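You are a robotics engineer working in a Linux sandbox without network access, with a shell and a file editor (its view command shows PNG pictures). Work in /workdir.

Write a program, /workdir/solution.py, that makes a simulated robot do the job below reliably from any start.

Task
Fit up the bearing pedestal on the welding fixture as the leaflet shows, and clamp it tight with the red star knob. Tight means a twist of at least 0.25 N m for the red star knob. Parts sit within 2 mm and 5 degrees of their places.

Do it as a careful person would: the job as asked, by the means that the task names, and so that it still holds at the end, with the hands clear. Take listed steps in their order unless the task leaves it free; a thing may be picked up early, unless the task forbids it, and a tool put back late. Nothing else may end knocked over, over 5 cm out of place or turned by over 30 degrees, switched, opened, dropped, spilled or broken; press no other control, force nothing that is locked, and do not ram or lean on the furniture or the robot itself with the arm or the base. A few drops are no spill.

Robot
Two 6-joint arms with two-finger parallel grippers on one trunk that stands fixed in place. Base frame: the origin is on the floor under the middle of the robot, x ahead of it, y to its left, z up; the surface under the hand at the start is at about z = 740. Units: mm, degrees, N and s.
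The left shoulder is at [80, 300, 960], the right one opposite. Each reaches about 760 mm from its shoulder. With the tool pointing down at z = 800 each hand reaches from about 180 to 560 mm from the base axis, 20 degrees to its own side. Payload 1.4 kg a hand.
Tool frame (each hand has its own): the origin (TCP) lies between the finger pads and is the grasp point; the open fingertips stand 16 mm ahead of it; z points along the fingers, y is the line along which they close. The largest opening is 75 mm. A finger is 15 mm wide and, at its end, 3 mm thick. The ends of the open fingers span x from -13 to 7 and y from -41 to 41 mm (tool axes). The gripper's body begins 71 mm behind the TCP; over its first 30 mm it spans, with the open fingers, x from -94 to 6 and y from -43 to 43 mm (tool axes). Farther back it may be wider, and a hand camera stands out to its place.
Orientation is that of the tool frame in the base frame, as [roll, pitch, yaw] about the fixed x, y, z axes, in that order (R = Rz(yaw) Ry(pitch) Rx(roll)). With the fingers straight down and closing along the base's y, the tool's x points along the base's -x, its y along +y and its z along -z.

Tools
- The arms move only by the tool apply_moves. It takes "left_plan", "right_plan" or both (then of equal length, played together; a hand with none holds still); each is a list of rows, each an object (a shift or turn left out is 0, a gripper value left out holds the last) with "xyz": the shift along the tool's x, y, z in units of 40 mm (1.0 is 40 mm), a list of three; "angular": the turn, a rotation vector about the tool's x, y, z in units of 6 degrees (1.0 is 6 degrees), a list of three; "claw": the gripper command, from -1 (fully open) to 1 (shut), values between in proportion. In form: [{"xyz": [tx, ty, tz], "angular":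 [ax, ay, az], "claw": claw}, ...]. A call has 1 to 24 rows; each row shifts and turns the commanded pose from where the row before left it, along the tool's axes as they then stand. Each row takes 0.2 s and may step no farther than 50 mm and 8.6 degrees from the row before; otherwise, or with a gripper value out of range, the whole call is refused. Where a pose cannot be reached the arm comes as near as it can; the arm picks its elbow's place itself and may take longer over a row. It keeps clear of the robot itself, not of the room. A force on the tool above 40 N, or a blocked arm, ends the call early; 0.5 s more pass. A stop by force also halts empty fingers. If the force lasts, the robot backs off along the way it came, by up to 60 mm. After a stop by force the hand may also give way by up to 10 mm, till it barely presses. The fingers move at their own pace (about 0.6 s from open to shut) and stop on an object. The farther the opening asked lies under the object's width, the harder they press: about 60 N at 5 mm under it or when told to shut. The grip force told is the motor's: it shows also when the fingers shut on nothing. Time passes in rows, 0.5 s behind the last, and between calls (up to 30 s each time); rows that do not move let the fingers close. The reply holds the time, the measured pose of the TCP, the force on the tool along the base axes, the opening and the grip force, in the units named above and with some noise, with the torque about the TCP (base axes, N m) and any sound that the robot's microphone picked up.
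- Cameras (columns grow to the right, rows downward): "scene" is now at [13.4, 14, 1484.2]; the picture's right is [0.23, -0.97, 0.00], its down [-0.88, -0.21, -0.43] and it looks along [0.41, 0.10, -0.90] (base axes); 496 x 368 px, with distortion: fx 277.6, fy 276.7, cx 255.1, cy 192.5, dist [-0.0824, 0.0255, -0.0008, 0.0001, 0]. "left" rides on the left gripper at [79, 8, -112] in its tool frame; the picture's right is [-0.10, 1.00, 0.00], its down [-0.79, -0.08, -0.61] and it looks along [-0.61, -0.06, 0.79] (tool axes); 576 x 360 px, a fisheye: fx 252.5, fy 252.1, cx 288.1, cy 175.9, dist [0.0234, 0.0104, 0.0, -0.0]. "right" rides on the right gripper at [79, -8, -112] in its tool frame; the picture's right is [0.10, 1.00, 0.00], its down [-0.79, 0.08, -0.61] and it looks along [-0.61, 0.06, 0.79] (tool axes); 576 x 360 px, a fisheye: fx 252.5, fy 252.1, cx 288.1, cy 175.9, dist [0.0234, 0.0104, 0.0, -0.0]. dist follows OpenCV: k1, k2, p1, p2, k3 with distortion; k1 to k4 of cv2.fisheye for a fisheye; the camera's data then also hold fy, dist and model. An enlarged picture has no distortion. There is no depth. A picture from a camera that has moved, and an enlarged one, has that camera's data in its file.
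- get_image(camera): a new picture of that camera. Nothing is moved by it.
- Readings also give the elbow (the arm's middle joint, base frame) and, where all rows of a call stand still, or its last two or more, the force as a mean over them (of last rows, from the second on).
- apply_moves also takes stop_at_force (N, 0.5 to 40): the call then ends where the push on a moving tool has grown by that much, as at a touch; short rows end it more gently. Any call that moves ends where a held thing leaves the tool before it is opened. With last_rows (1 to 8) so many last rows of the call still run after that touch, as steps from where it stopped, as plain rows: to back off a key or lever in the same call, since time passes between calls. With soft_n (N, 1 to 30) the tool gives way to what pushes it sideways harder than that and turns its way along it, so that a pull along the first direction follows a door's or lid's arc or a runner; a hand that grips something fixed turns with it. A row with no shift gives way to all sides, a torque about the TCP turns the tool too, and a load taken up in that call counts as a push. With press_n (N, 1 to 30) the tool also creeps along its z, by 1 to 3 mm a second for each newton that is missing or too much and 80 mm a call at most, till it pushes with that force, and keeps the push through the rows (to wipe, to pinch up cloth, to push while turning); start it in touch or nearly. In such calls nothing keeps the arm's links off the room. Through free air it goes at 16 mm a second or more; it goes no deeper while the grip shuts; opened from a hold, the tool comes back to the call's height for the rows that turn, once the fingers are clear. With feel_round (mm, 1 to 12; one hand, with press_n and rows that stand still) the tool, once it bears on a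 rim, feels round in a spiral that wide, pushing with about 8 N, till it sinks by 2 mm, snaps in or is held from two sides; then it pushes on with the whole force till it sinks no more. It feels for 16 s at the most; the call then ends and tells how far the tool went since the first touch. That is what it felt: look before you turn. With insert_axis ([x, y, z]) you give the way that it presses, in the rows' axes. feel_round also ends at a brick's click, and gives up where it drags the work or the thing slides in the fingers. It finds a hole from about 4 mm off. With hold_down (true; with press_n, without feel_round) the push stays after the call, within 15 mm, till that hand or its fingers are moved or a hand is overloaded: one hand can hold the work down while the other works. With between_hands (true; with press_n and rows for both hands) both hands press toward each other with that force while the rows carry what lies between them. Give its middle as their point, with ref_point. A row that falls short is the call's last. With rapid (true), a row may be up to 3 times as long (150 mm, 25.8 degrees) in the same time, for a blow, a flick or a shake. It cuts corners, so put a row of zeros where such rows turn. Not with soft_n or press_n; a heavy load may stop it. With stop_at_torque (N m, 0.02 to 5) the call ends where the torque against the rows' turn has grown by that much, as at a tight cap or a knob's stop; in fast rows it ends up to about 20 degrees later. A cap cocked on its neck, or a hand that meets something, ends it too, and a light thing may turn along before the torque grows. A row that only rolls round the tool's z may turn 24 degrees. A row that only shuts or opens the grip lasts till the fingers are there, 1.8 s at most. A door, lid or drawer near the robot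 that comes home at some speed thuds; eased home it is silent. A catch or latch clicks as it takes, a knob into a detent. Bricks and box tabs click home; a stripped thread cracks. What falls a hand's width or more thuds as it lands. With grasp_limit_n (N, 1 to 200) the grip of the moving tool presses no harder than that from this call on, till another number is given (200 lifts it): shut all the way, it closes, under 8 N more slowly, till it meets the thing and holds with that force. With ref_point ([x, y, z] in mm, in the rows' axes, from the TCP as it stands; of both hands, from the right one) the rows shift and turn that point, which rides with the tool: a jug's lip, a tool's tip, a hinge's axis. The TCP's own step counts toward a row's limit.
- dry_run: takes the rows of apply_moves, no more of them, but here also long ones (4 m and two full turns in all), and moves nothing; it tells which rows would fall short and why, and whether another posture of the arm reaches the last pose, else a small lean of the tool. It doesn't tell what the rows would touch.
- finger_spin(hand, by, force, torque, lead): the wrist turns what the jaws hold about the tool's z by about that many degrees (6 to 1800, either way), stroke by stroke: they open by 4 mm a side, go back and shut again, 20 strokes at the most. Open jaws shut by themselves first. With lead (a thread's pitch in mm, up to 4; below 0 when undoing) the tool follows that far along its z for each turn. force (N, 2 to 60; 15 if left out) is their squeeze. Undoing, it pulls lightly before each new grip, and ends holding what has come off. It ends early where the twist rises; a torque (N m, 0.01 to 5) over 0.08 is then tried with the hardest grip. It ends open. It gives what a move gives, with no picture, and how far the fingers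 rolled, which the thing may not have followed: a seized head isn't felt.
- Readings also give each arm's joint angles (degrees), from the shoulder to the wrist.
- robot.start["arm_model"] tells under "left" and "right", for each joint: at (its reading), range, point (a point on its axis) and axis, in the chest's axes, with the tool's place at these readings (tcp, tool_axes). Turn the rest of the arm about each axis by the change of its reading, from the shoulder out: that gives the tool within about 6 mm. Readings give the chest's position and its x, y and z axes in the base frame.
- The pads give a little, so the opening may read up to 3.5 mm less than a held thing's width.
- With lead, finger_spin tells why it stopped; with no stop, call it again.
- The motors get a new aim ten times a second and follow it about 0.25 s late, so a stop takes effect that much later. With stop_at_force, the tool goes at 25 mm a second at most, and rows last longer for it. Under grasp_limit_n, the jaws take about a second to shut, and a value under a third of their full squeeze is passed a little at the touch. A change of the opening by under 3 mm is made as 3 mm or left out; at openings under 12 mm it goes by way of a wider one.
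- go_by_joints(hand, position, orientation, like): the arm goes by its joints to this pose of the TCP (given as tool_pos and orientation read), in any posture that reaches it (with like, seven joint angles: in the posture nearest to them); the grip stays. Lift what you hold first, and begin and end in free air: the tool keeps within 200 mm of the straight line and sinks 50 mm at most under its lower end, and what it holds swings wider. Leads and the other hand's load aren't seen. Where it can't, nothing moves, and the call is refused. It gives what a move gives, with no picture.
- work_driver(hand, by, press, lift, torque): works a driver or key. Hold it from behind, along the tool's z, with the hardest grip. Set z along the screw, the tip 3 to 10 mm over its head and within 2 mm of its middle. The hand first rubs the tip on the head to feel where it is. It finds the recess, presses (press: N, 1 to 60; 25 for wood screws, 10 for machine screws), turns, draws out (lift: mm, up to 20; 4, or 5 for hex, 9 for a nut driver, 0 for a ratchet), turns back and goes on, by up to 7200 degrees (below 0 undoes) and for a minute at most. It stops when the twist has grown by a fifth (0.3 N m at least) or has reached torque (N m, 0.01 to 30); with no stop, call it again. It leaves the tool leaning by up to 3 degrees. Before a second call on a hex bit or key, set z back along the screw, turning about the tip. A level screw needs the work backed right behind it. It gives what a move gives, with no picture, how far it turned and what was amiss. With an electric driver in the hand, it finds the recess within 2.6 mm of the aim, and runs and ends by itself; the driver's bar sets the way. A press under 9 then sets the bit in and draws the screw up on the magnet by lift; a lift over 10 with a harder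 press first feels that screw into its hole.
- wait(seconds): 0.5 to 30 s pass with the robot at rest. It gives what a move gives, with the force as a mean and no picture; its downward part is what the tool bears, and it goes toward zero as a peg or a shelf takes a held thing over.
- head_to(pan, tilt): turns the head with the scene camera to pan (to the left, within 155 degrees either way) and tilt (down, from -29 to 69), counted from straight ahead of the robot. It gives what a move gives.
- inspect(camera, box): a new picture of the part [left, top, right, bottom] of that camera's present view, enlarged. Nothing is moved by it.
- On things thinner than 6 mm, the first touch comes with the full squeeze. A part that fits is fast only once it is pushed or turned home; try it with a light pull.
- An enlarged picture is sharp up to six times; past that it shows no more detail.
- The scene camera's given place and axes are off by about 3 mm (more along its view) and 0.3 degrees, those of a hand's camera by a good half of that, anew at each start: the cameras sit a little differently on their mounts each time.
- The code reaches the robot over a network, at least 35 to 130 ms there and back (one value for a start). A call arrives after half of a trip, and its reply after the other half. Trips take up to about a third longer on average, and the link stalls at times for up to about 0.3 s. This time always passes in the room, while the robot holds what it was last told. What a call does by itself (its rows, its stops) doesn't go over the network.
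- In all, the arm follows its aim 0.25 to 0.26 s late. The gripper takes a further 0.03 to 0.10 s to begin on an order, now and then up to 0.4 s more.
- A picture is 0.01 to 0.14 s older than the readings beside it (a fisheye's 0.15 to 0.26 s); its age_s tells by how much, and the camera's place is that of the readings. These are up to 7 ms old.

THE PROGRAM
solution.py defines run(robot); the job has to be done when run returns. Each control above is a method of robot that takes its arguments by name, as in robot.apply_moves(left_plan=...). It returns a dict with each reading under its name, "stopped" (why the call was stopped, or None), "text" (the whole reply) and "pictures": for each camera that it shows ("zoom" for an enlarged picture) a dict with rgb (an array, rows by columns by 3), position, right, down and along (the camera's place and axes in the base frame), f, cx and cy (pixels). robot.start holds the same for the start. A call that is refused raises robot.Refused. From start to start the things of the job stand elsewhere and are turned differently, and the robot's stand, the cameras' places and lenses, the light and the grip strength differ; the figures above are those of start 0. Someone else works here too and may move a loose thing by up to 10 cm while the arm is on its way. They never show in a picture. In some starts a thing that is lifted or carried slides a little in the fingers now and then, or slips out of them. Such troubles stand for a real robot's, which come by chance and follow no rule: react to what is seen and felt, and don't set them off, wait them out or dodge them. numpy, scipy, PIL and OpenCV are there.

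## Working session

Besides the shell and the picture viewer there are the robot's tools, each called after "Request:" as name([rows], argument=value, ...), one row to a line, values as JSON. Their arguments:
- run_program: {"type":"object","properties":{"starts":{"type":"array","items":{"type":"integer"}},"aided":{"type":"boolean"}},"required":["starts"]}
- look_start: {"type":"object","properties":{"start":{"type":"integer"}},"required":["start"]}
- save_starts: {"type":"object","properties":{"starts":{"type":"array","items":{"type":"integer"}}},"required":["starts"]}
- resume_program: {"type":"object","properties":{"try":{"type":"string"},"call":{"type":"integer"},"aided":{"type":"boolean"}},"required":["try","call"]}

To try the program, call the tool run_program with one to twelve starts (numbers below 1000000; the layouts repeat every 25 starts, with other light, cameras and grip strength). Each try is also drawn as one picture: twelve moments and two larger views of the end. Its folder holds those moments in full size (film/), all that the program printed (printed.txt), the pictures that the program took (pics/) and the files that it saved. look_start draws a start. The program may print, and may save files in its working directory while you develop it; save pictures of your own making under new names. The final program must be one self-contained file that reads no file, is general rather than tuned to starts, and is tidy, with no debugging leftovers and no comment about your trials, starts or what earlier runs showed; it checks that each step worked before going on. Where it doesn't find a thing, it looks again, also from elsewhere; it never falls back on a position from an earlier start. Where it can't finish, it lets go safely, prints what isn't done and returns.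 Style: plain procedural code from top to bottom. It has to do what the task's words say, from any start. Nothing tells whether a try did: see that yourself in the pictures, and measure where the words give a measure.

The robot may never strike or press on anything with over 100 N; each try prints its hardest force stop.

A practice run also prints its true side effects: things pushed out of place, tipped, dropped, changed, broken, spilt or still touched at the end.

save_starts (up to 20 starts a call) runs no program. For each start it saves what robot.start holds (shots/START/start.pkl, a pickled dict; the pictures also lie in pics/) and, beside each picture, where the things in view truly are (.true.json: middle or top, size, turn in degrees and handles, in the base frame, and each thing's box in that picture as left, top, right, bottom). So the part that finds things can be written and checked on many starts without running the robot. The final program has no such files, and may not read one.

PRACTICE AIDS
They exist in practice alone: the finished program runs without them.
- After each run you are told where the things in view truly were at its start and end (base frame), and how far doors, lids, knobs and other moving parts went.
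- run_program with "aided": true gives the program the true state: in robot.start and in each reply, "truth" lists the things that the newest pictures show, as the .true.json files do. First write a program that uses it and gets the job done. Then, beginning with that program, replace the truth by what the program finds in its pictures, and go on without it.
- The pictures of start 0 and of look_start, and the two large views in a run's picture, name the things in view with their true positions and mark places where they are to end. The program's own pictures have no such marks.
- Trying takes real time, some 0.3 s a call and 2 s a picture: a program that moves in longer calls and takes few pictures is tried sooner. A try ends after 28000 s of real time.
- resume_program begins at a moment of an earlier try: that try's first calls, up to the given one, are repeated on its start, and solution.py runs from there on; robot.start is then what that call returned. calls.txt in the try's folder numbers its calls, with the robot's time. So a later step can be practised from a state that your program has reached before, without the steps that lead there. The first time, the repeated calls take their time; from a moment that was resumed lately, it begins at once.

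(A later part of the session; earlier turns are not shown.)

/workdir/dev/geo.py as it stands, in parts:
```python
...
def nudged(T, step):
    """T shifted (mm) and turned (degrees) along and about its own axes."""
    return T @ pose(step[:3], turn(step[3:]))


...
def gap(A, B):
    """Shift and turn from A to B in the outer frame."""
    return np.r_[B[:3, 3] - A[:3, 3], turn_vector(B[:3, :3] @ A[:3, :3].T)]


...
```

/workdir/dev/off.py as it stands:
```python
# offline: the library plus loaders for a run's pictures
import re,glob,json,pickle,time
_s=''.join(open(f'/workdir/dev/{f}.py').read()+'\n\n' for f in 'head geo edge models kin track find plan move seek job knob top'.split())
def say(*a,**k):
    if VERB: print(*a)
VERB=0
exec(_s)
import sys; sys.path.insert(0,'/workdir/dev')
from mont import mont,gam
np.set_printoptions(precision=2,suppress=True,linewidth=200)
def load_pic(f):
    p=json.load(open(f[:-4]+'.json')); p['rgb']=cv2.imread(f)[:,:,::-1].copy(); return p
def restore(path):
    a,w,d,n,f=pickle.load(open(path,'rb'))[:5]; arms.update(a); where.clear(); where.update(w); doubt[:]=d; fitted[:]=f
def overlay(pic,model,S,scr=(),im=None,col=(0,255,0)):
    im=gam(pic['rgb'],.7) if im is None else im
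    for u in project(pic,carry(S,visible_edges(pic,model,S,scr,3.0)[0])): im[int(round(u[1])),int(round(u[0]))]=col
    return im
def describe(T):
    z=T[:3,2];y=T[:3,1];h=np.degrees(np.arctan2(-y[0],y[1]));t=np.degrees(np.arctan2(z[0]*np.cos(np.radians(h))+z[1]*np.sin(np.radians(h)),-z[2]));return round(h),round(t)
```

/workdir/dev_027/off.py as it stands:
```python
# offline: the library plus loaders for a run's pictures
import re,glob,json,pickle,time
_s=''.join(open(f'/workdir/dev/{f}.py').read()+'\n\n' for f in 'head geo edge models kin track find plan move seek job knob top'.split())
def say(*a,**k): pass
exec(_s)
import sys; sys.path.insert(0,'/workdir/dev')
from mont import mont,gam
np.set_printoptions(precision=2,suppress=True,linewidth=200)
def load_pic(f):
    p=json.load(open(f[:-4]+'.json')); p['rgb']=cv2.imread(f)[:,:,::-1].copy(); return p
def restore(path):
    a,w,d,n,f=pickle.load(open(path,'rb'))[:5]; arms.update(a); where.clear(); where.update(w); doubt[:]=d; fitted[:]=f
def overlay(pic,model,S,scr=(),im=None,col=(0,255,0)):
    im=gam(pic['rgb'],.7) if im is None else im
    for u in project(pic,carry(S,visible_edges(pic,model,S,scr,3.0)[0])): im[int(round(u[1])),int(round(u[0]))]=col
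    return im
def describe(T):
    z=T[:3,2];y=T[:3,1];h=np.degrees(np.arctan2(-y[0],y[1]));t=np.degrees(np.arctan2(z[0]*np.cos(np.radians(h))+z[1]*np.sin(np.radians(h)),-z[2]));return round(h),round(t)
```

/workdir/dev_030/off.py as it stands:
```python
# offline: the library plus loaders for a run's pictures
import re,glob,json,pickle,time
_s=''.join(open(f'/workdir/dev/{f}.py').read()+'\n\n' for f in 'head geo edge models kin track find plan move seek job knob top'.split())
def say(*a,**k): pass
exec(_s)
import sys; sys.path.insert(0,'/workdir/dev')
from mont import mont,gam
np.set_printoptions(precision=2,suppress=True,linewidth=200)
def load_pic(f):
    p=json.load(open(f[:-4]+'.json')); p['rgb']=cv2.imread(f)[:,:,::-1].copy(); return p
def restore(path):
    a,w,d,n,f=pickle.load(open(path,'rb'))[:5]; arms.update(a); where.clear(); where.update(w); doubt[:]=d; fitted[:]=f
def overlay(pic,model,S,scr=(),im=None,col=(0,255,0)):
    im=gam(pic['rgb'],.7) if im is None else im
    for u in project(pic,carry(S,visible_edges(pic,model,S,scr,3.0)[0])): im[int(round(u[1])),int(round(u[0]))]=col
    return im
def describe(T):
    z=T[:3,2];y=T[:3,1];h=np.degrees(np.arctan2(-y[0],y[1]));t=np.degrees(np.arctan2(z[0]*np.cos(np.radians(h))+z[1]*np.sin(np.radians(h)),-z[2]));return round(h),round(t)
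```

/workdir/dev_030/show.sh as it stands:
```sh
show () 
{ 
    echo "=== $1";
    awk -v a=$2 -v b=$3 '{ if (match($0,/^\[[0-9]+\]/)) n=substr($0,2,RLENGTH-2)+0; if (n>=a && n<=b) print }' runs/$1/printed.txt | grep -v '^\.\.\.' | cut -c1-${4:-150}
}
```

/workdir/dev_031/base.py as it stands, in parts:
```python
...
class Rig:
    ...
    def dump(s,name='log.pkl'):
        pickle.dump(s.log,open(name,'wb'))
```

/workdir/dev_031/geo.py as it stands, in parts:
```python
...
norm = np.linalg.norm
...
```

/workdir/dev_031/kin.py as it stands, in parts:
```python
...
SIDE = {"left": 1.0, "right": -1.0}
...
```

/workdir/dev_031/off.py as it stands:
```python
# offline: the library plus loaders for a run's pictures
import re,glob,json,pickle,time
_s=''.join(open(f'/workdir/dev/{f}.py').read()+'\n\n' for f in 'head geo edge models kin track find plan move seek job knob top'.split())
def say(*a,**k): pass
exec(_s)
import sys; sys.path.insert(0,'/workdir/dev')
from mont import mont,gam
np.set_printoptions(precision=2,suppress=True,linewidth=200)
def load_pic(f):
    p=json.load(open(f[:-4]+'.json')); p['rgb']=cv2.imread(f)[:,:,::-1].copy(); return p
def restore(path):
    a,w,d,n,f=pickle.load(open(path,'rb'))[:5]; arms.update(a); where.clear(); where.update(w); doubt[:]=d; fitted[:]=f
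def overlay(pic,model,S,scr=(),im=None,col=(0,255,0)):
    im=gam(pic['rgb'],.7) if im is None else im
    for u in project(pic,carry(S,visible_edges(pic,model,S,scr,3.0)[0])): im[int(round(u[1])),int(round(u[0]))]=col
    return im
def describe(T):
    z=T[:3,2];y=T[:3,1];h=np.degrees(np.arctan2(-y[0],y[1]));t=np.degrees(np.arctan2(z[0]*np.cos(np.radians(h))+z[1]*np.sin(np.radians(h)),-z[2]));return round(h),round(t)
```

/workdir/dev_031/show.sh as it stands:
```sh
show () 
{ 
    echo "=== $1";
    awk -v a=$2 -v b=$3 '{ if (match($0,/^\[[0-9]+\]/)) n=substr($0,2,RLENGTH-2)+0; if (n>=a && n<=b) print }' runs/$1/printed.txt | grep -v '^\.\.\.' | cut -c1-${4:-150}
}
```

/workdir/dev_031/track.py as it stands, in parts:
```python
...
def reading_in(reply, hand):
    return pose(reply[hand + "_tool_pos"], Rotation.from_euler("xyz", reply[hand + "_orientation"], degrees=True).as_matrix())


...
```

```bash
cd /workdir; python3 - <<'P'
import pickle,numpy as np
for s,a,b in ((54,666,710),(4,724,748)):
  tr=pickle.load(open(f'/workdir/runs/032_start{s}/trace.pkl','rb'))
  for n,k,kw,r in tr:
    if a<=n<=b:
        h='right'
        pl=kw.get(h+'_plan',[])
        print(n,k[:5],len(pl),r[h+'_tool_pos'],r[h+'_orientation'],r[h+'_joint angles'][1:],r[h+'_ft_force'],r[h+'_torque'],r[h+'_opening'])
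        if r['stopped'] and n in(679,): print(r['text'][:900]); print(np.round([np.r_[x.get('xyz',[0]*3),x.get('angular',[0]*3)]*np.repeat([40,6],3) for x in pl],1))
P
```

```text
666 apply 4 [460.5, -47.1, 969.5] [168.2, 50.7, 161.4] [16.0, 0.0, 99.7, 21.9, 122.9, 40.3] [1.2, 1.3, -3.2] [0.04, -0.08, 0.04] 66.0
667 apply 3 [460.5, -47.1, 969.6] [168.3, 50.7, 161.4] [16.0, 0.0, 99.7, 22.0, 122.9, 40.3] [-0.2, -0.4, -3.1] [0.06, -0.06, 0.05] 66.0
668 apply 22 [481.5, -46.3, 969.1] [-171.3, 14.8, -71.7] [45.6, 0.0, 42.8, 79.4, 77.9, -74.1] [-12.1, -5.9, -5.2] [0.25, -0.48, -0.04] 66.0
669 apply 3 [481.9, -45.9, 968.8] [-171.1, 14.7, -70.2] [45.6, 0.0, 42.9, 79.5, 77.7, -75.5] [-8.3, -4.3, -4.1] [0.25, -0.51, -0.03] 66.0
670 apply 7 [454.3, -62.0, 935.6] [-179.6, 13.3, -71.7] [44.8, 0.0, 51.2, 80.4, 77.1, -76.2] [7.0, 4.5, 2.0] [-0.04, -0.06, -0.02] 66.0
673 apply 6 [471.2, -50.2, 954.2] [-174.5, 14.4, -70.3] [45.6, 0.0, 45.9, 80.0, 77.2, -76.2] [-11.0, -5.2, -5.9] [0.34, -0.61, -0.05] 66.0
674 apply 6 [468.7, -51.4, 949.5] [-175.6, 14.2, -70.5] [45.8, 0.0, 46.5, 80.2, 77.1, -76.3] [5.6, 3.9, -1.2] [0.36, -0.69, 0.01] 66.0
675 apply 7 [442.3, -67.2, 929.9] [178.3, 12.8, -71.8] [43.2, 0.0, 55.3, 80.1, 77.2, -76.2] [-5.0, -4.0, -1.0] [0.01, 0.02, 0.02] 66.0
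678 apply 9 [444.8, -67.2, 921.1] [179.2, 12.3, -73.2] [42.6, 0.0, 58.3, 76.6, 77.9, -74.7] [-9.6, -3.2, 25.9] [-0.04, -0.58, 0.05] 65.1
679 apply 10 [446.7, -63.7, 924.4] [-179.8, 12.6, -73.0] [42.4, 0.0, 57.8, 76.2, 77.9, -74.3] [-7.2, -2.6, 12.4] [-0.03, -0.39, 0.0] 65.7
t: 1069.1
left_tool_pos: [89.0, 650.9, 1003.7]
left_orientation: [-179.3, 12.1, -92.2]
left_ft_force: [0.1, 0.1, 1.1]
left_torque: [-0.02, 0.0, -0.01]
left_opening: 54.6
left_gripper_force: 0.1
left_joint angles: [-85.6, 16.5, 0.0, 79.4, 72.1, 89.8, 2.1]
left_elbow: [67.1, 395.0, 1213.1]
right_tool_pos: [446.7, -63.7, 924.4]
right_orientation: [-179.8, 12.6, -73.0]
right_ft_force: [-7.2, -2.6, 12.4]
right_torque: [-0.03, -0.39, 0.0]
right_opening: 65.7
right_gripper_force: 0.0
right_joint angles: [32.3, 42.4, 0.0, 57.8, 76.2, 77.9, -74.3]
right_elbow: [228.0, -193.9, 1155.1]
right joints allow a turn about the tool's z of: [200.0, -40.0]
chest position: [-0.3, 0.1, 960.2]
chest axes: [[1.0, 0.0, 0.0003], [0.0, 1.0, -0.0001], [-0.0003, 0.0001, 1.0]]
head pan, tilt: [0.1, 58.0]
stops so far: 1, the hardest at 42 N
stopped in row 9 (right hand): the force on the tool passed its limit at 42 
[[-0.5 -2.5  1.5  0.4 -0.2 -0.2]
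 [-0.7 -3.5  2.2  0.6 -0.2 -0.3]
 [-0.9 -4.9  3.1  0.8 -0.3 -0.5]
 [-0.8 -4.7  3.1  0.8 -0.3 -0.4]
 [-0.6 -3.5  2.4  0.6 -0.2 -0.3]
 [-0.4 -2.6  1.8  0.4 -0.2 -0.3]
 [-0.3 -1.9  1.4  0.3 -0.1 -0.2]
 [-0.1 -0.9  0.7  0.2 -0.1 -0.1]
 [ 0.   0.   0.   0.   0.   0. ]
 [ 0.   0.   0.   0.   0.   0. ]]
680 wait 0 [446.6, -63.8, 924.5] [-179.9, 12.5, -73.0] [42.4, 0.0, 57.8, 76.3, 78.0, -74.3] [-6.3, -2.7, 13.6] [0.04, -0.35, -0.01] 65.7
681 apply 3 [445.2, -64.4, 924.8] [179.8, 12.4, -73.1] [42.4, 0.0, 57.8, 76.7, 78.0, -74.2] [-6.4, -1.0, 13.7] [0.04, -0.39, 0.03] 69.4
682 apply 13 [459.1, -58.5, 957.5] [-176.3, 13.4, -72.5] [43.2, 0.0, 49.1, 80.6, 78.0, -74.2] [0.9, 0.9, -3.0] [0.18, -0.31, 0.01] 69.8
683 apply 3 [458.8, -59.8, 957.5] [-176.4, 13.4, -72.7] [43.1, 0.0, 49.3, 80.7, 78.0, -74.3] [8.7, 5.3, 1.1] [0.14, -0.27, -0.02] 65.7
684 apply 4 [464.3, -55.2, 953.6] [-175.8, 13.9, -70.8] [44.3, 0.0, 48.1, 80.2, 77.5, -75.9] [-9.3, -5.6, -3.9] [0.07, -0.25, -0.06] 65.7
685 apply 5 [457.9, -57.8, 937.0] [-178.4, 13.6, -71.3] [44.7, 0.0, 51.0, 79.4, 77.2, -76.0] [-0.6, -0.5, 0.8] [-0.05, 0.04, -0.04] 65.7
688 apply 5 [467.8, -50.8, 950.4] [-175.5, 14.2, -70.5] [45.5, 0.0, 46.8, 80.0, 77.2, -76.0] [-2.0, -0.6, -0.5] [0.15, -0.32, -0.03] 65.7
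689 apply 9 [484.8, -40.6, 949.4] [-170.5, 12.1, -50.3] [46.7, 0.0, 45.4, 80.0, 76.9, -95.8] [1.4, 1.3, -2.8] [0.46, -0.84, -0.05] 65.7
690 apply 7 [454.5, -59.2, 927.7] [-178.0, 13.0, -51.6] [44.2, 0.0, 54.1, 81.2, 76.8, -96.1] [8.1, 5.2, 0.5] [0.22, -0.4, -0.01] 65.7
693 apply 7 [454.8, -59.8, 921.7] [-176.6, 12.9, -50.9] [42.2, 0.0, 58.9, 77.1, 76.8, -96.6] [-0.4, -0.1, 20.1] [0.3, -0.25, 0.01] 65.7
694 apply 8 [455.6, -60.0, 913.0] [-177.7, 13.3, -52.2] [43.6, 0.0, 58.4, 77.0, 76.6, -95.7] [-9.5, -4.9, 28.4] [0.45, -0.53, 0.06] 65.1
695 apply 7 [456.9, -59.5, 922.2] [-176.6, 13.2, -52.3] [42.8, 0.0, 57.7, 77.4, 76.6, -95.3] [-6.1, -2.6, 14.3] [0.19, -0.14, 0.0] 65.7
696 wait 0 [456.8, -59.5, 922.3] [-176.6, 13.2, -52.3] [42.8, 0.0, 57.7, 77.5, 76.6, -95.3] [-6.0, -3.2, 14.0] [0.22, -0.24, -0.04] 65.4
697 apply 3 [455.8, -60.5, 922.5] [-177.1, 13.2, -52.5] [42.9, 0.0, 57.5, 78.0, 76.5, -95.3] [-7.2, -2.1, 14.7] [0.2, -0.26, -0.01] 69.4
698 apply 13 [469.1, -50.7, 959.0] [-171.9, 12.6, -51.2] [42.7, 0.0, 49.8, 80.8, 76.6, -95.3] [-6.6, -3.1, -3.2] [0.27, -0.39, 0.0] 69.4
699 apply 3 [468.4, -51.0, 958.1] [-172.2, 12.6, -51.2] [42.7, 0.0, 50.0, 80.8, 76.6, -95.3] [4.0, 2.1, 1.1] [0.21, -0.39, 0.0] 65.4
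700 apply 14 [448.5, -60.2, 949.6] [177.5, 13.3, -111.7] [44.5, 0.0, 48.7, 77.6, 80.0, -36.5] [3.3, 1.9, 2.5] [0.01, 0.07, 0.0] 65.4
701 apply 6 [464.5, -50.5, 938.8] [-179.8, 15.7, -111.6] [45.1, 0.0, 50.3, 71.8, 80.8, -35.8] [-1.2, -0.4, 2.1] [-0.03, 0.05, 0.05] 65.4
704 apply 5 [464.0, -51.4, 922.2] [179.7, 15.6, -114.1] [44.5, 0.0, 55.1, 67.6, 80.9, -33.6] [7.4, 4.9, 0.4] [-0.05, 0.05, 0.04] 65.4
707 apply 6 [465.3, -50.1, 907.5] [-179.9, 16.1, -114.0] [44.0, 0.0, 59.5, 63.1, 81.0, -33.5] [8.5, 6.3, 1.1] [-0.03, 0.09, 0.01] 65.4
708 apply 3 [465.7, -50.0, 907.6] [-179.8, 16.2, -114.0] [44.0, 0.0, 59.4, 63.1, 81.1, -33.4] [-9.6, -5.9, -1.6] [0.07, -0.1, 0.04] 40.6
709 apply 22 [468.2, -47.9, 909.2] [173.6, 8.9, 135.8] [43.9, 0.0, 59.4, 68.0, 96.6, 72.2] [12.5, 8.1, 1.6] [-0.89, 1.4, 0.1] 40.6
710 apply 4 [468.4, -48.2, 908.8] [173.9, 8.0, 125.2] [43.7, 0.0, 59.8, 69.5, 97.3, 82.8] [-5.8, -3.4, -8.8] [-0.49, 0.95, 0.13] 40.6
724 apply 6 [462.2, -55.1, 946.7] [-177.3, 14.3, -72.4] [45.3, 0.0, 47.9, 80.5, 76.9, -74.8] [7.0, 4.0, -1.2] [0.46, -0.8, -0.01] 65.9
725 apply 6 [441.5, -67.8, 929.2] [177.6, 12.9, -73.6] [43.6, 0.0, 54.8, 80.5, 76.9, -74.8] [8.5, 4.8, 4.7] [-0.01, 0.0, -0.05] 66.2
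728 apply 9 [444.2, -67.6, 922.9] [178.9, 12.4, -73.9] [42.8, 0.0, 57.6, 77.3, 77.8, -74.1] [-9.1, -3.0, 24.7] [-0.08, -0.58, 0.02] 65.2
729 apply 10 [444.9, -65.1, 924.4] [179.5, 12.4, -74.5] [42.5, 0.0, 57.7, 76.6, 78.0, -73.0] [-7.6, -2.6, 13.6] [0.01, -0.38, 0.02] 65.9
730 wait 0 [444.6, -65.4, 924.6] [179.4, 12.3, -74.6] [42.5, 0.0, 57.6, 76.8, 78.1, -72.9] [-6.7, -2.7, 14.1] [0.04, -0.39, 0.0] 65.9
731 apply 3 [443.4, -65.8, 924.8] [179.1, 12.1, -74.6] [42.5, 0.0, 57.5, 77.2, 78.1, -72.9] [-6.7, -1.8, 13.3] [0.01, -0.4, 0.0] 69.5
732 apply 13 [461.1, -57.3, 959.8] [-175.9, 13.6, -73.8] [43.4, 0.0, 48.2, 80.5, 78.1, -72.9] [-4.2, -0.7, -4.3] [0.26, -0.42, -0.03] 69.8
733 apply 3 [461.1, -57.3, 960.0] [-175.9, 13.6, -73.8] [43.4, 0.0, 48.2, 80.6, 78.1, -72.9] [2.2, 2.0, -0.6] [0.28, -0.41, 0.01] 65.9
734 apply 4 [465.8, -54.9, 952.0] [-176.0, 13.9, -72.4] [45.0, 0.0, 47.4, 80.2, 77.6, -74.5] [-10.3, -5.3, -5.8] [0.2, -0.42, -0.02] 65.9
735 apply 5 [452.8, -61.9, 932.3] [179.7, 13.3, -72.9] [45.1, 0.0, 51.5, 80.3, 77.0, -75.1] [0.9, 0.7, -0.8] [0.0, -0.05, -0.01] 65.9
738 apply 6 [473.7, -47.2, 955.6] [-174.1, 14.8, -71.2] [46.0, 0.0, 44.8, 79.9, 77.1, -75.1] [-5.6, -2.1, -3.3] [0.41, -0.69, -0.03] 65.9
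739 apply 8 [464.4, -54.0, 949.0] [-176.6, 14.2, -71.9] [45.3, 0.0, 47.4, 80.4, 77.0, -75.1] [7.3, 4.6, -0.9] [0.45, -0.77, -0.02] 65.9
740 apply 6 [448.1, -64.7, 929.0] [179.7, 12.8, -62.6] [43.9, 0.0, 54.3, 81.1, 77.2, -85.4] [4.2, 3.9, 1.9] [0.19, -0.29, -0.04] 65.9
743 apply 8 [450.6, -64.1, 922.6] [-178.7, 12.2, -61.6] [42.5, 0.0, 58.1, 77.3, 77.9, -85.9] [-6.9, -3.0, 23.0] [0.14, -0.5, -0.04] 65.2
744 apply 9 [450.3, -64.3, 924.1] [-179.1, 11.7, -62.2] [42.9, 0.0, 57.0, 78.2, 78.4, -85.2] [-7.2, -3.5, 13.7] [0.12, -0.36, -0.04] 65.5
745 wait 0 [450.3, -64.6, 924.2] [-179.1, 11.5, -62.2] [43.0, 0.0, 57.0, 78.3, 78.6, -85.2] [-6.7, -3.1, 13.9] [0.11, -0.38, -0.03] 65.5
746 apply 3 [449.3, -65.9, 924.7] [-179.6, 11.5, -62.4] [43.1, 0.0, 56.7, 78.8, 78.6, -85.1] [-7.1, -4.2, 12.4] [0.09, -0.36, 0.0] 69.1
747 apply 13 [460.3, -59.1, 958.3] [-174.8, 11.9, -61.5] [42.2, 0.0, 50.8, 81.0, 78.5, -85.1] [3.6, 3.4, -0.6] [0.09, -0.29, -0.02] 69.5
748 apply 3 [460.0, -59.2, 958.5] [-174.9, 11.9, -61.5] [42.1, 0.0, 50.9, 81.0, 78.5, -85.1] [7.5, 5.4, 0.9] [0.16, -0.24, 0.0] 66.6
```

```bash
cd /workdir; cat > /tmp/q4.py <<'P'
import pickle,glob,numpy as np,collections
rows=[]
for f in sorted(glob.glob('runs/0[23]*/trace.pkl')):
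    tr=pickle.load(open(f,'rb'))
    for n,k,kw,r in tr or []:
        for h in('left','right'):
            if kw.get(h+'_plan') and 'xyz' in kw[h+'_plan'][0]:
                q=r[h+'_joint angles']
                extra=[l for l in r['text'].split('\n') if 'short' in l or 'near' in l or 'reach' in l]
                rows.append((h,q[1],q[3],q[4],q[5],q[6],np.hypot(*r[h+'_torque'][:2]),f[5:17],n,extra))
pickle.dump(rows,open('/tmp/rows.pkl','wb'))
for h in('left','right'):
    R=[r for r in rows if r[0]==h]; q=np.array([r[1:7] for r in R])
    print(h,len(R),'min',q.min(0),'max',q.max(0))
    for lo in range(70,90,2):
        k=(q[:,2]>=lo)&(q[:,2]<lo+2)
        if k.any(): print('  q4',lo,k.sum(),'torque med/90%',np.percentile(q[k,5],[50,90]).round(2),'roll',np.percentile(q[k,4],[0,50,100]),'lean',np.percentile(q[k,3],[0,50,100]))
E=[r for r in rows if r[-1]]
print(len(E))
for r in E[::max(1,len(E)//15)]: print(r[:6],r[7:9],r[9][0][:150])
P
python3 /tmp/q4.py; python3 -c "
import pickle;s=pickle.load(open('/workdir/shots/0/start.pkl','rb'));print([(j['at'],j['range']) for j in s['arm_model']['right']['joints']] if 'joints' in s['arm_model']['right'] else s['arm_model']['right'])"
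```

```text
left 3226 min [ -17.6   17.6  -25.5   38.2 -105.8    0. ] max [ 75.5        156.5         87.7        141.9        114.6
   3.24863048]
  q4 70 93 torque med/90% [0.07 0.1 ] roll [-105.5   -0.5   90.9] lean [ 47.3  89.2 128.7]
  q4 72 177 torque med/90% [0.07 0.11] roll [-105.8    0.4   80.9] lean [ 44.3  89.6 129.3]
  q4 74 85 torque med/90% [0.07 0.11] roll [-105.     2.6   80.7] lean [ 46.8  89.9 129. ]
  q4 76 60 torque med/90% [0.06 0.1 ] roll [-105.8    6.8   82.7] lean [ 44.2  88.8 129.3]
  q4 78 25 torque med/90% [0.06 0.1 ] roll [-105.1    2.7   76.8] lean [ 46.7  88.8 131.7]
  q4 80 7 torque med/90% [0.06 0.08] roll [-81.7   0.9  34.9] lean [53.7 88.4 88.5]
  q4 82 18 torque med/90% [0.08 0.1 ] roll [-104.9    34.85   76.5 ] lean [ 46.7  87.8 132.5]
  q4 84 18 torque med/90% [0.07 0.1 ] roll [-105.7    36.45   90.3 ] lean [44.2 87.4 98.5]
  q4 86 3 torque med/90% [0.09 0.19] roll [-105.6 -105.2 -104.7] lean [55.  55.1 56.5]
right 6747 min [ -13.3   18.6  -36.5   31.5 -108.3    0. ] max [ 75.7        147.9         85.5        133.4        107.6
   4.24703426]
  q4 70 157 torque med/90% [0.07 0.11] roll [-80.4  -1.3 105.1] lean [ 33.9  90.  108.4]
  q4 72 210 torque med/90% [0.07 0.11] roll [-106.5   -0.3  101.1] lean [ 45.4  90.4 133.4]
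  q4 74 86 torque med/90% [0.07 0.11] roll [-84.8   -8.15 100.1 ] lean [ 49.6  90.2 129.4]
  q4 76 69 torque med/90% [0.07 0.38] roll [-96.6  -1.8  91.5] lean [ 49.5  89.5 108. ]
  q4 78 53 torque med/90% [0.07 0.57] roll [-85.4  -3.  100.2] lean [ 75.4  90.5 127.7]
  q4 80 42 torque med/90% [0.09 0.8 ] roll [-106.5   -74.35  105.  ] lean [45.4  77.35 94.5 ]
  q4 82 20 torque med/90% [0.06 0.17] roll [-108.   -53.1   -1.9] lean [46.6  81.95 91.8 ]
  q4 84 11 torque med/90% [0.08 0.11] roll [-66.5 -37.3  54.1] lean [ 71.6  90.1 104.8]
4
('right', 50.5, 74.1, 30.5, 92.1, 18.4) ('027_start54/', 487) right hand out of reach, approached as far as the arm can: row 2 (row 2: the arm would meet the robot's body; short by 3.0 mm and 0.0 degrees)
('right', 69.2, 18.6, 59.7, 108.0, 30.1) ('030_start27/', 238) right hand out of reach, approached as far as the arm can: row 7 (row 7: the arm can't take that pose from this posture; short by 6.0 mm and 0.0 degre
('right', 45.3, 47.9, 80.5, 76.9, -74.8) ('032_start4/t', 724) right hand out of reach, approached as far as the arm can: row 2 (row 2: joint 4 at its end (1 is at the shoulder); short by 7.0 mm and 2.0 degrees)
('right', 45.3, 47.4, 80.4, 77.0, -75.1) ('032_start4/t', 739) right hand out of reach, approached as far as the arm can: row 2 (row 2: joint 4 at its end (1 is at the shoulder); short by 9.0 mm and 3.0 degrees)
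{'at': [0.13, 26.92, 0.0, 92.98, 59.6, 89.98, -0.44], 'range': [[-148.0, 173.0], [-88.0, 118.0], [0.0, 0.0], [2.0, 175.0], [-88.0, 88.0], [2.0, 178.0], [-118.0, 118.0]], 'point': [[60.0, -300.0, -40.9], [80.0, -299.9, 0.0], [80.0, -299.9, 0.0], [199.5, -299.7, 235.4], [441.8, -299.1, 165.3], [482.0, -299.0, 91.6], [442.8, -299.1, 56.0]], 'axis': [[0.0, 0.0, 1.0], [-0.0023, 1.0, 0.0], [0.0, 0.0, 0.0], [-0.0023, 1.0, 0.0], [-0.0023, 1.0, 0.0], [-1.0, -0.0023, -0.0088], [0.0088, 0.0003, -1.0]], 'slides': [False, False, False, False, False, False, False], 'tcp': [400.0, -299.5, -75.4], 'tool_axes': [[-0.9999, -0.0099, -0.0088], [-0.0099, 1.0, 0.0002], [0.0088, 0.0003, -1.0]]}
```

```bash
cd /workdir; python3 - <<'P'
import pickle,numpy as np
rows=pickle.load(open('/tmp/rows.pkl','rb'))
seen=set()
for r in sorted(rows,key=lambda r:(r[5])):
    if r[3]>78.5:
        key=(r[0],r[7],round(r[4]/6),round(r[5]/12),r[6]>.25)
        if key in seen: continue
        seen.add(key)
        print(r[0][0],'sh %.0f el %.0f q4 %.1f lean %.0f roll %.0f'%r[1:6],'T %.2f'%r[6],'***'*int(r[6]>.25),r[7][:11],r[8])
P
cat /tmp/s0.txt | cut -c1-200 | head -30
```

```text
r sh 51 el 53 q4 82.1 lean 47 roll -108 T 0.17  030_start23 215
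l sh 48 el 53 q4 85.9 lean 56 roll -106 T 0.23  032_start57 197
l sh 51 el 52 q4 86.0 lean 55 roll -106 T 0.04  027_start57 117
l sh 62 el 50 q4 79.6 lean 47 roll -105 T 0.06  032_start19 529
l sh 51 el 50 q4 85.3 lean 44 roll -100 T 0.03  026_start10 356
r sh 44 el 54 q4 81.2 lean 77 roll -96 T 0.46 *** 032_start54 690
r sh 44 el 54 q4 81.1 lean 77 roll -85 T 0.35 *** 032_start4/ 740
r sh 51 el 40 q4 79.5 lean 81 roll -85 T 0.69 *** 031_start21 758
r sh 53 el 42 q4 79.5 lean 81 roll -85 T 0.22  031_start21 768
r sh 48 el 46 q4 83.5 lean 79 roll -85 T 0.17  032_start16 596
l sh 57 el 36 q4 80.3 lean 54 roll -82 T 0.08  032_start16 425
l sh 42 el 59 q4 83.2 lean 64 roll -78 T 0.08  027_start57 116
l sh 42 el 59 q4 83.0 lean 64 roll -77 T 0.05  032_start57 175
r sh 46 el 46 q4 80.2 lean 77 roll -76 T 0.78 *** 032_start54 674
r sh 45 el 51 q4 80.4 lean 77 roll -76 T 0.07  032_start54 670
l sh 53 el 44 q4 79.7 lean 72 roll -76 T 0.56 *** 032_start13 710
r sh 45 el 52 q4 80.3 lean 77 roll -75 T 0.05  032_start4/ 735
r sh 46 el 45 q4 79.9 lean 77 roll -75 T 0.80 *** 032_start4/ 738
l sh 42 el 59 q4 81.3 lean 57 roll -72 T 0.07  026_start10 335
r sh 59 el 28 q4 81.8 lean 72 roll -68 T 0.08  027_start17 276
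r sh 56 el 43 q4 81.4 lean 75 roll -68 T 0.09  032_start19 417
r sh 48 el 42 q4 84.1 lean 73 roll -66 T 0.05  032_start19 351
r sh 48 el 42 q4 83.0 lean 72 roll -66 T 0.05  027_start19 258
r sh 54 el 39 q4 83.2 lean 70 roll -65 T 0.08  032_start19 95
l sh 58 el 30 q4 79.2 lean 57 roll -62 T 0.17  027_start57 134
r sh 58 el 43 q4 80.9 lean 91 roll -60 T 0.10  030_start37 113
r sh 44 el 48 q4 79.5 lean 78 roll -59 T 0.04  027_start18 248
r sh 56 el 34 q4 82.3 lean 75 roll -57 T 0.06  027_start12 112
l sh 51 el 42 q4 82.6 lean 88 roll -56 T 0.02  030_start26 259
l sh 54 el 41 q4 83.9 lean 89 roll -55 T 0.07  031_start14 48
l sh 60 el 38 q4 78.9 lean 88 roll -53 T 0.01  030_start27 70
r sh 56 el 37 q4 82.5 lean 78 roll -53 T 0.03  027_start19 78
l sh 53 el 35 q4 82.6 lean 91 roll -53 T 0.08  031_start13 351
r sh 62 el 35 q4 80.2 lean 91 roll -52 T 0.10  028_start20 154
l sh 56 el 42 q4 83.1 lean 88 roll -52 T 0.05  030_start28 79
r sh 40 el 59 q4 78.9 lean 86 roll -49 T 0.06  027_start12 54
r sh 55 el 35 q4 82.9 lean 77 roll -46 T 0.11  027_start12 111
r sh 51 el 34 q4 85.5 lean 85 roll -45 T 0.01  027_start14 276
r sh 48 el 51 q4 82.0 lean 92 roll -45 T 0.04  030_start37 111
r sh 44 el 51 q4 84.2 lean 90 roll -39 T 0.09  032_start13 30
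r sh 44 el 51 q4 84.0 lean 90 roll -39 T 0.08  031_start13 30
r sh 30 el 75 q4 80.4 lean 90 roll -39 T 0.05  027_start19 31
r sh 29 el 76 q4 80.0 lean 90 roll -39 T 0.09  032_start19 31
r sh 36 el 63 q4 78.7 lean 89 roll -39 T 0.04  030_start28 30
r sh 36 el 63 q4 79.1 lean 89 roll -38 T 0.09  027_start14 30
r sh 44 el 50 q4 83.2 lean 90 roll -38 T 0.05  032_start57 30
r sh 45 el 49 q4 84.1 lean 91 roll -38 T 0.05  027_start57 30
r sh 36 el 63 q4 78.8 lean 90 roll -38 T 0.11  031_start14 30
r sh 57 el 50 q4 84.6 lean 105 roll -37 T 0.10  030_start26 161
r sh 43 el 51 q4 81.6 lean 92 roll -37 T 0.06  032_start6/ 32
r sh 42 el 54 q4 83.6 lean 90 roll -37 T 0.04  030_start35 31
r sh 44 el 49 q4 84.0 lean 91 roll -35 T 0.10  030_start33 32
r sh 40 el 56 q4 81.3 lean 90 roll -35 T 0.08  031_start15 31
r sh 51 el 32 q4 79.4 lean 82 roll -34 T 0.08  027_start55 218
r sh 44 el 51 q4 82.6 lean 91 roll -32 T 0.05  030_start27 30
r sh 36 el 63 q4 80.3 lean 92 roll -30 T 0.02  032_start51 30
r sh 36 el 63 q4 80.3 lean 91 roll -29 T 0.06  030_start26 30
r sh 37 el 62 q4 80.3 lean 91 roll -29 T 0.08  027_start51 31
r sh 52 el 38 q4 80.8 lean 86 roll -26 T 0.06  027_start18 54
r sh 28 el 69 q4 80.3 lean 93 roll -16 T 0.08  030_start37 118
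r sh 53 el 33 q4 81.1 lean 85 roll -15 T 0.04  027_start19 181
r sh 25 el 72 q4 79.7 lean 91 roll -9 T 0.01  032_start13 32
r sh 25 el 71 q4 79.6 lean 91 roll -9 T 0.07  031_start13 32
r sh 19 el 79 q4 78.8 lean 91 roll -3 T 0.07  032_start19 33
r sh 57 el 34 q4 82.1 lean 88 roll -2 T 0.06  027_start14 269
l sh 61 el 39 q4 78.8 lean 89 roll -1 T 0.04  031_start14 50
r sh 18 el 80 q4 78.6 lean 93 roll 0 T 0.06  030_start37 31
r sh 18 el 80 q4 78.6 lean 93 roll 1 T 0.07  027_start12 34
r sh 17 el 80 q4 78.6 lean 90 roll 1 T 0.08  027_start19 35
r sh 17 el 80 q4 79.0 lean 93 roll 1 T 0.04  030_start37 119
l sh 60 el 38 q4 81.0 lean 88 roll 1 T 0.06  030_start37 267
l sh 19 el 79 q4 78.7 lean 89 roll 2 T 0.08  030_start24 102
l sh 59 el 39 q4 79.7 lean 88 roll 4 T 0.08  030_start28 70
l sh 22 el 74 q4 80.2 lean 88 roll 10 T 0.04  030_start24 20
l sh 29 el 60 q4 79.0 lean 94 roll 12 T 0.06  030_start21 125
r sh 31 el 86 q4 85.4 lean 72 roll 29 T 0.13  031_start21 88
l sh 44 el 50 q4 84.8 lean 86 roll 31 T 0.04  030_start24 18
l sh 43 el 51 q4 83.6 lean 87 roll 34 T 0.02  027_start18 18
l sh 43 el 52 q4 82.9 lean 86 roll 34 T 0.06  030_start33 19
l sh 39 el 58 q4 80.5 lean 88 roll 35 T 0.08  031_start14 18
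l sh 39 el 58 q4 80.5 lean 88 roll 35 T 0.06  027_start14 18
l sh 45 el 49 q4 84.6 lean 87 roll 35 T 0.07  032_start16 19
l sh 44 el 51 q4 83.3 lean 91 roll 35 T 0.11  031_start15 19
l sh 45 el 48 q4 84.9 lean 87 roll 35 T 0.06  027_start16 19
l sh 45 el 49 q4 83.4 lean 89 roll 36 T 0.06  032_start6/ 19
l sh 43 el 51 q4 83.2 lean 88 roll 36 T 0.10  027_start12 19
l sh 43 el 51 q4 84.5 lean 88 roll 36 T 0.10  030_start37 18
l sh 43 el 52 q4 84.3 lean 86 roll 36 T 0.07  027_start19 18
l sh 43 el 53 q4 83.9 lean 86 roll 36 T 0.08  032_start19 19
l sh 44 el 49 q4 84.5 lean 87 roll 36 T 0.05  030_start35 19
l sh 45 el 50 q4 85.2 lean 87 roll 37 T 0.06  032_start57 18
l sh 43 el 50 q4 82.3 lean 89 roll 37 T 0.07  027_start17 18
l sh 44 el 50 q4 85.0 lean 88 roll 37 T 0.06  027_start57 18
l sh 45 el 48 q4 84.8 lean 88 roll 37 T 0.10  030_start27 18
l sh 44 el 50 q4 84.5 lean 88 roll 38 T 0.05  030_start23 19
l sh 44 el 50 q4 84.8 lean 88 roll 38 T 0.05  032_start54 18
l sh 43 el 51 q4 84.1 lean 88 roll 38 T 0.09  027_start54 18
l sh 43 el 51 q4 83.6 lean 88 roll 38 T 0.09  032_start4/ 19
l sh 44 el 49 q4 84.0 lean 88 roll 39 T 0.06  028_start20 18
l sh 43 el 51 q4 82.4 lean 88 roll 39 T 0.08  027_start55 18
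l sh 41 el 56 q4 83.9 lean 87 roll 39 T 0.05  030_start28 18
r sh 40 el 63 q4 78.9 lean 100 roll 54 T 0.03  027_start12 109
r sh 52 el 42 q4 84.3 lean 90 roll 54 T 0.01  030_start35 166
r sh 58 el 43 q4 84.9 lean 92 roll 54 T 0.04  030_start37 162
l sh 61 el 37 q4 78.7 lean 89 roll 57 T 0.05  030_start23 74
r sh 55 el 40 q4 78.7 lean 109 roll 72 T 1.16 *** 027_start17 530
l sh 54 el 38 q4 82.9 lean 132 roll 76 T 0.08  031_start15 402
r sh 54 el 31 q4 79.6 lean 128 roll 87 T 0.56 *** 031_start21 89
r sh 54 el 41 q4 79.1 lean 101 roll 87 T 0.44 *** 031_start21 786
l sh 52 el 40 q4 85.4 lean 98 roll 90 T 0.07  027_start14 54
r sh 64 el 36 q4 79.3 lean 90 roll 100 T 0.07  027_start57 94
r sh 67 el 32 q4 80.4 lean 69 roll 104 T 0.08  027_start19 118
/024_start1 fix 1.09 rac 1.06 res 1.01 ph 1.1 th 1.07 tra 0.82 kno 0.9/0.89 pad 1.02/0.35 fp 1.02 sp 0.99/0.43 bos 0.98/0.58 [] 22
/024_start4 fix 1.09 rac 1.05 res 1.01 ph 1.12 th 1.07 tra 0.86 kno 0.85/0.84 pad 1.07/0.25 fp 1.03 sp 0.99/0.4 bos 1.06/0.41 [] 21
/024_start7 fix 1.09 rac 1.08 res 0.98 ph 1.09 th 1.08 tra 0.92 kno 0.87/0.85 pad 1.08/0.48 fp 0.92 sp 0.99/0.29 bos 1.02/0.48 [] 21
```

```bash
cd /workdir; cat > /tmp/mm.py <<'P'
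exec(open('/workdir/dev/off.py').read())
out=[]
for f in sorted(glob.glob('/workdir/runs/'+sys.argv[1]+'*/trace.pkl')):
    tr=pickle.load(open(f,'rb')); prev=None
    for n,k,kw,r in tr or []:
        for h in SIDE:
            pl=kw.get(h+'_plan')
            if pl and 'xyz' in pl[0] and prev and not r['stopped'] and 'xyz' not in pl[-1] and 'xyz' not in (pk.get(h+'_plan') or [{}])[-1]:
                T=reading_in(prev,h)
                for x in pl: T=nudged(T,np.r_[x.get('xyz',[0]*3),x.get('angular',[0]*3)]*np.repeat([40,6],3))
                g=gap(T,reading_in(r,h)); out.append((norm(g[:3]),norm(g[3:]),f[14:25],n,h,r[h+'_joint angles'],r[h+'_opening']))
        prev=r; pk=kw
a=np.array([o[:2] for o in out]); print(len(a),np.percentile(a,[50,90,99,99.7],axis=0).T)
last=None
for o in out:
    if (o[0]>16 or o[1]>3.5) and not (last and last[2]==o[2] and o[3]-last[3]<40): print(round(o[0]),round(o[1],1),*o[2:]); last=o
P
python3 /tmp/mm.py 03; source dev/show.sh; show 032_start6 120 140 150 | grep -v 'see .* \(fixture\|rack\)'; show 032_start6 440 490 150 | grep -v 'see .* \(fixture\|rack\)'; grep PLAN runs/032_start6/printed.txt | cut -c1-130
```

```text
6266 [[ 1.85  5.08 11.6  17.19]
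 [ 0.35  1.06  2.24  3.42]]
15 3.7 030_start21 120 left [16.3, 59.0, 0.0, 38.0, 73.2, 89.9, 53.7] 74.8
17 2.3 030_start22 92 right [37.3, 60.5, 0.0, 57.2, 32.0, 73.0, -23.1] 57.9
25 4.6 031_start21 89 right [37.5, 54.0, 0.0, 30.7, 79.6, 127.7, 86.9] 22.6
14 3.5 031_start21 757 right [24.8, 50.3, 0.0, 37.9, 79.0, 81.5, -84.3] 66.2
20 4.4 032_start4/ 720 right [31.7, 44.9, 0.0, 51.5, 80.6, 76.9, -74.7] 65.9
17 4.0 032_start54 670 right [31.7, 44.8, 0.0, 51.2, 80.4, 77.1, -76.2] 66.0
19 2.7 032_start6/ 295 right [47.5, 71.9, 0.0, 40.4, 15.9, 87.5, -5.4] 57.8
12 3.7 032_start6/ 343 right [7.2, 54.4, 0.0, 55.5, 55.0, 34.2, -79.3] 57.6
=== 032_start6
[120]     down 10.8 stuck 1 miss [ 5.88 -3.34  1.1 ] lead [-0.62 -1.49  0.48] F [-10.51  17.01  27.5 ]
[123]   see left first pin 0.55 [  7.64  -4.47  -0.9   -7.79 -14.09   0.01] UP
[123]   over first pin 16.6 [-3.03  2.92  6.11 12.44 11.36 -0.05]
[128]     down 10.4 stuck 1 miss [-1.01 -1.01  0.62] lead [ 0.29  1.26 -0.65] F [-5.22 15.87 28.49]
[133]   see left first pin 0.71 [  4.14  -2.53   3.31  -8.65 -13.59   0.  ] UP
[133]   over first pin 16.6 [-4.15  2.13 -0.76 20.55 23.28  1.29]
[135] STOP stopped in row 6 (left hand): the arm was blocked (hand on something outside); the commanded pose is now the measured one
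Trying again: the left hand met something.
=== 032_start6
[442]   see right foot plate 0.64 [-0.29 -0.1  -2.12 -0.19 -0.62 -0.35] 
[442]   over foot plate 17.4 [  1.22   0.56 -14.36   0.74  -0.09   0.28]
[443]     down 31.1 stuck 0 miss [0.35 1.92 0.36] lead [ 0.53 -1.1   0.7 ] F [10.94 25.87 -1.44]
[444]     down 29.8 stuck 0 miss [0.04 3.12 0.41] lead [ 0.81  0.43 -3.55] F [-6.89 26.26  1.16]
[445]     down 29.8 stuck 1 miss [-0.54  3.1   0.32] lead [ 0.84  2.93 -7.  ] F [ 1.54 22.92  9.76]
[448]   see right foot plate 0.75 [-0.95 -0.12  0.1   0.18  0.22  0.15] 
[448]   over foot plate 17.4 [  1.88  -0.3  -17.59  -0.24   0.52  -0.01]
[451]     down 35.2 stuck 0 miss [1.13 2.39 0.16] lead [ 0.57 -1.31 -0.41] F [ 1.55 24.27 -1.33]
[452]     down 32.7 stuck 0 miss [0.44 2.49 0.24] lead [ 1.48  0.6  -4.75] F [-1.8  22.43  1.29]
[453]     down 30.9 stuck 0 miss [0.19 2.62 0.18] lead [ 1.83  2.6  -7.  ] F [ 6.33 20.02  7.78]
[454]     down 27.6 stuck 0 miss [0.67 2.22 0.2 ] lead [ 1.98  4.69 -7.  ] F [-2.43 18.75  6.41]
[455]     down 26.3 stuck 0 miss [0.21 2.68 0.16] lead [ 2.52  6.47 -7.  ] F [-1.08 18.64 10.83]
[456]     down 24.9 stuck 1 miss [0.24 2.83 0.28] lead [ 2.69  7.   -7.  ] F [ 2.28 18.2  13.95]
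[462]   see right foot plate 0.81 [ 1.35 -1.31 -1.46  0.02 -1.03  0.14] UP
[462]   over foot plate 17.4 [  1.88   3.94 -11.83   1.27  -0.72   0.07]
[467]     down 24.0 done miss [-0.93  4.86  0.66] lead [-0.83  1.57 -0.13] F [ 1.52 12.9  17.05]
[472]   see right foot plate 0.8 [ 1.31  0.13 -1.62 -0.13 -1.42  0.2 ] UP
[472]   over foot plate 17.4 [-0.26  2.71 -4.53  2.84 -0.53  0.16]
[474] STOP stopped in row 4 (right hand): the arm was blocked (hand on something outside); the commanded pose is now the measured one
Trying again: the right hand met something.
[476] STOP stopped in row 12 (right hand): the held thing left the tool; the commanded pose is now the measured one
Trying again: the right hand met something.
The foot plate has slipped out of the fingers.
[479] CHECKPOINT foot plate t 743 real 759
[485] EXAMINE foot plate [567.43 -60.17 927.65] [(569, np.float64(0.85), 1, [565.0, -54.0, 789.0]), (569, np.float64(0.86), 1, [565.0, -54.0, 789.0]),
[487]   see right foot plate 0.8 [-0.08 -0.02 -0.17 -0.3   0.12 -0.01] 
[487] PLAN foot plate right (41, 51) (90, 50) 7.5 58 72 True [564.63 -54.09 785.96] 1 0
[35] PLAN first pin left (-30, 35) (-50, 35) 1.8 24 40 True [462.11  54.42 740.  ] 0 0
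[151] PLAN first pin left (-90, 35) (-50, 35) 2.0 24 40 True [319.85 207.54 740.72] 0 0
[201] PLAN second pin right (30, 30) (80, 30) 1.4 24 40 True [ 480.21 -389.43  740.  ] 0 0
[280] PLAN foot plate right (53, 50) (90, 50) 10.8 58 72 True [556.89 252.62 760.  ] 0 0
[487] PLAN foot plate right (41, 51) (90, 50) 7.5 58 72 True [564.63 -54.09 785.96] 1 0
[549] PLAN first side plate right (3, 35) (0, 35) 1.7 47 49.4 True [ 612.09 -285.36  745.  ] 0 0
[603] PLAN second side plate right (3, 25) (0, 25) 1.1 47 49.4 True [ 566.15 -287.74  745.  ] 0 0
[654] PLAN first web right (3, 50) (90, 50) 3.9 58 70 True [ 520.22 -290.13  745.  ] 0 0
[717] PLAN second web right (3, 45) (90, 45) 3.4 58 70 True [ 474.28 -292.51  745.  ] 0 0
[772] PLAN top plate left (-37, 35) (-90, 35) 6.2 32 38 False [633.41 194.65 760.  ] 0 0
[807] PLAN top plate right (0, 50) (90, 50) 7.6 58 72 True [414.8  -54.99 739.85] 0 0
[866] PLAN top plate right (88, 56) (90, 50) 4.1 58 72 True [564.71 -55.6  844.7 ] 6 0
[893] PLAN top plate right (88, 56) (90, 50) 4.2 58 72 True [564.54 -56.82 844.29] 6 0
[939] PLAN boss right (80, 30) (30, 30) 1.4 34 50 True [361.2  33.6 740. ] 0 0
[998] PLAN pad right (-40, 30) (30, 30) 1.4 40 56 True [ 406.52 -185.3   740.  ] 0 0
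[1047] PLAN knob right (31, 35) (60, 35) 1.8 42 66 True [410.44 129.42 740.  ] 0 0
```

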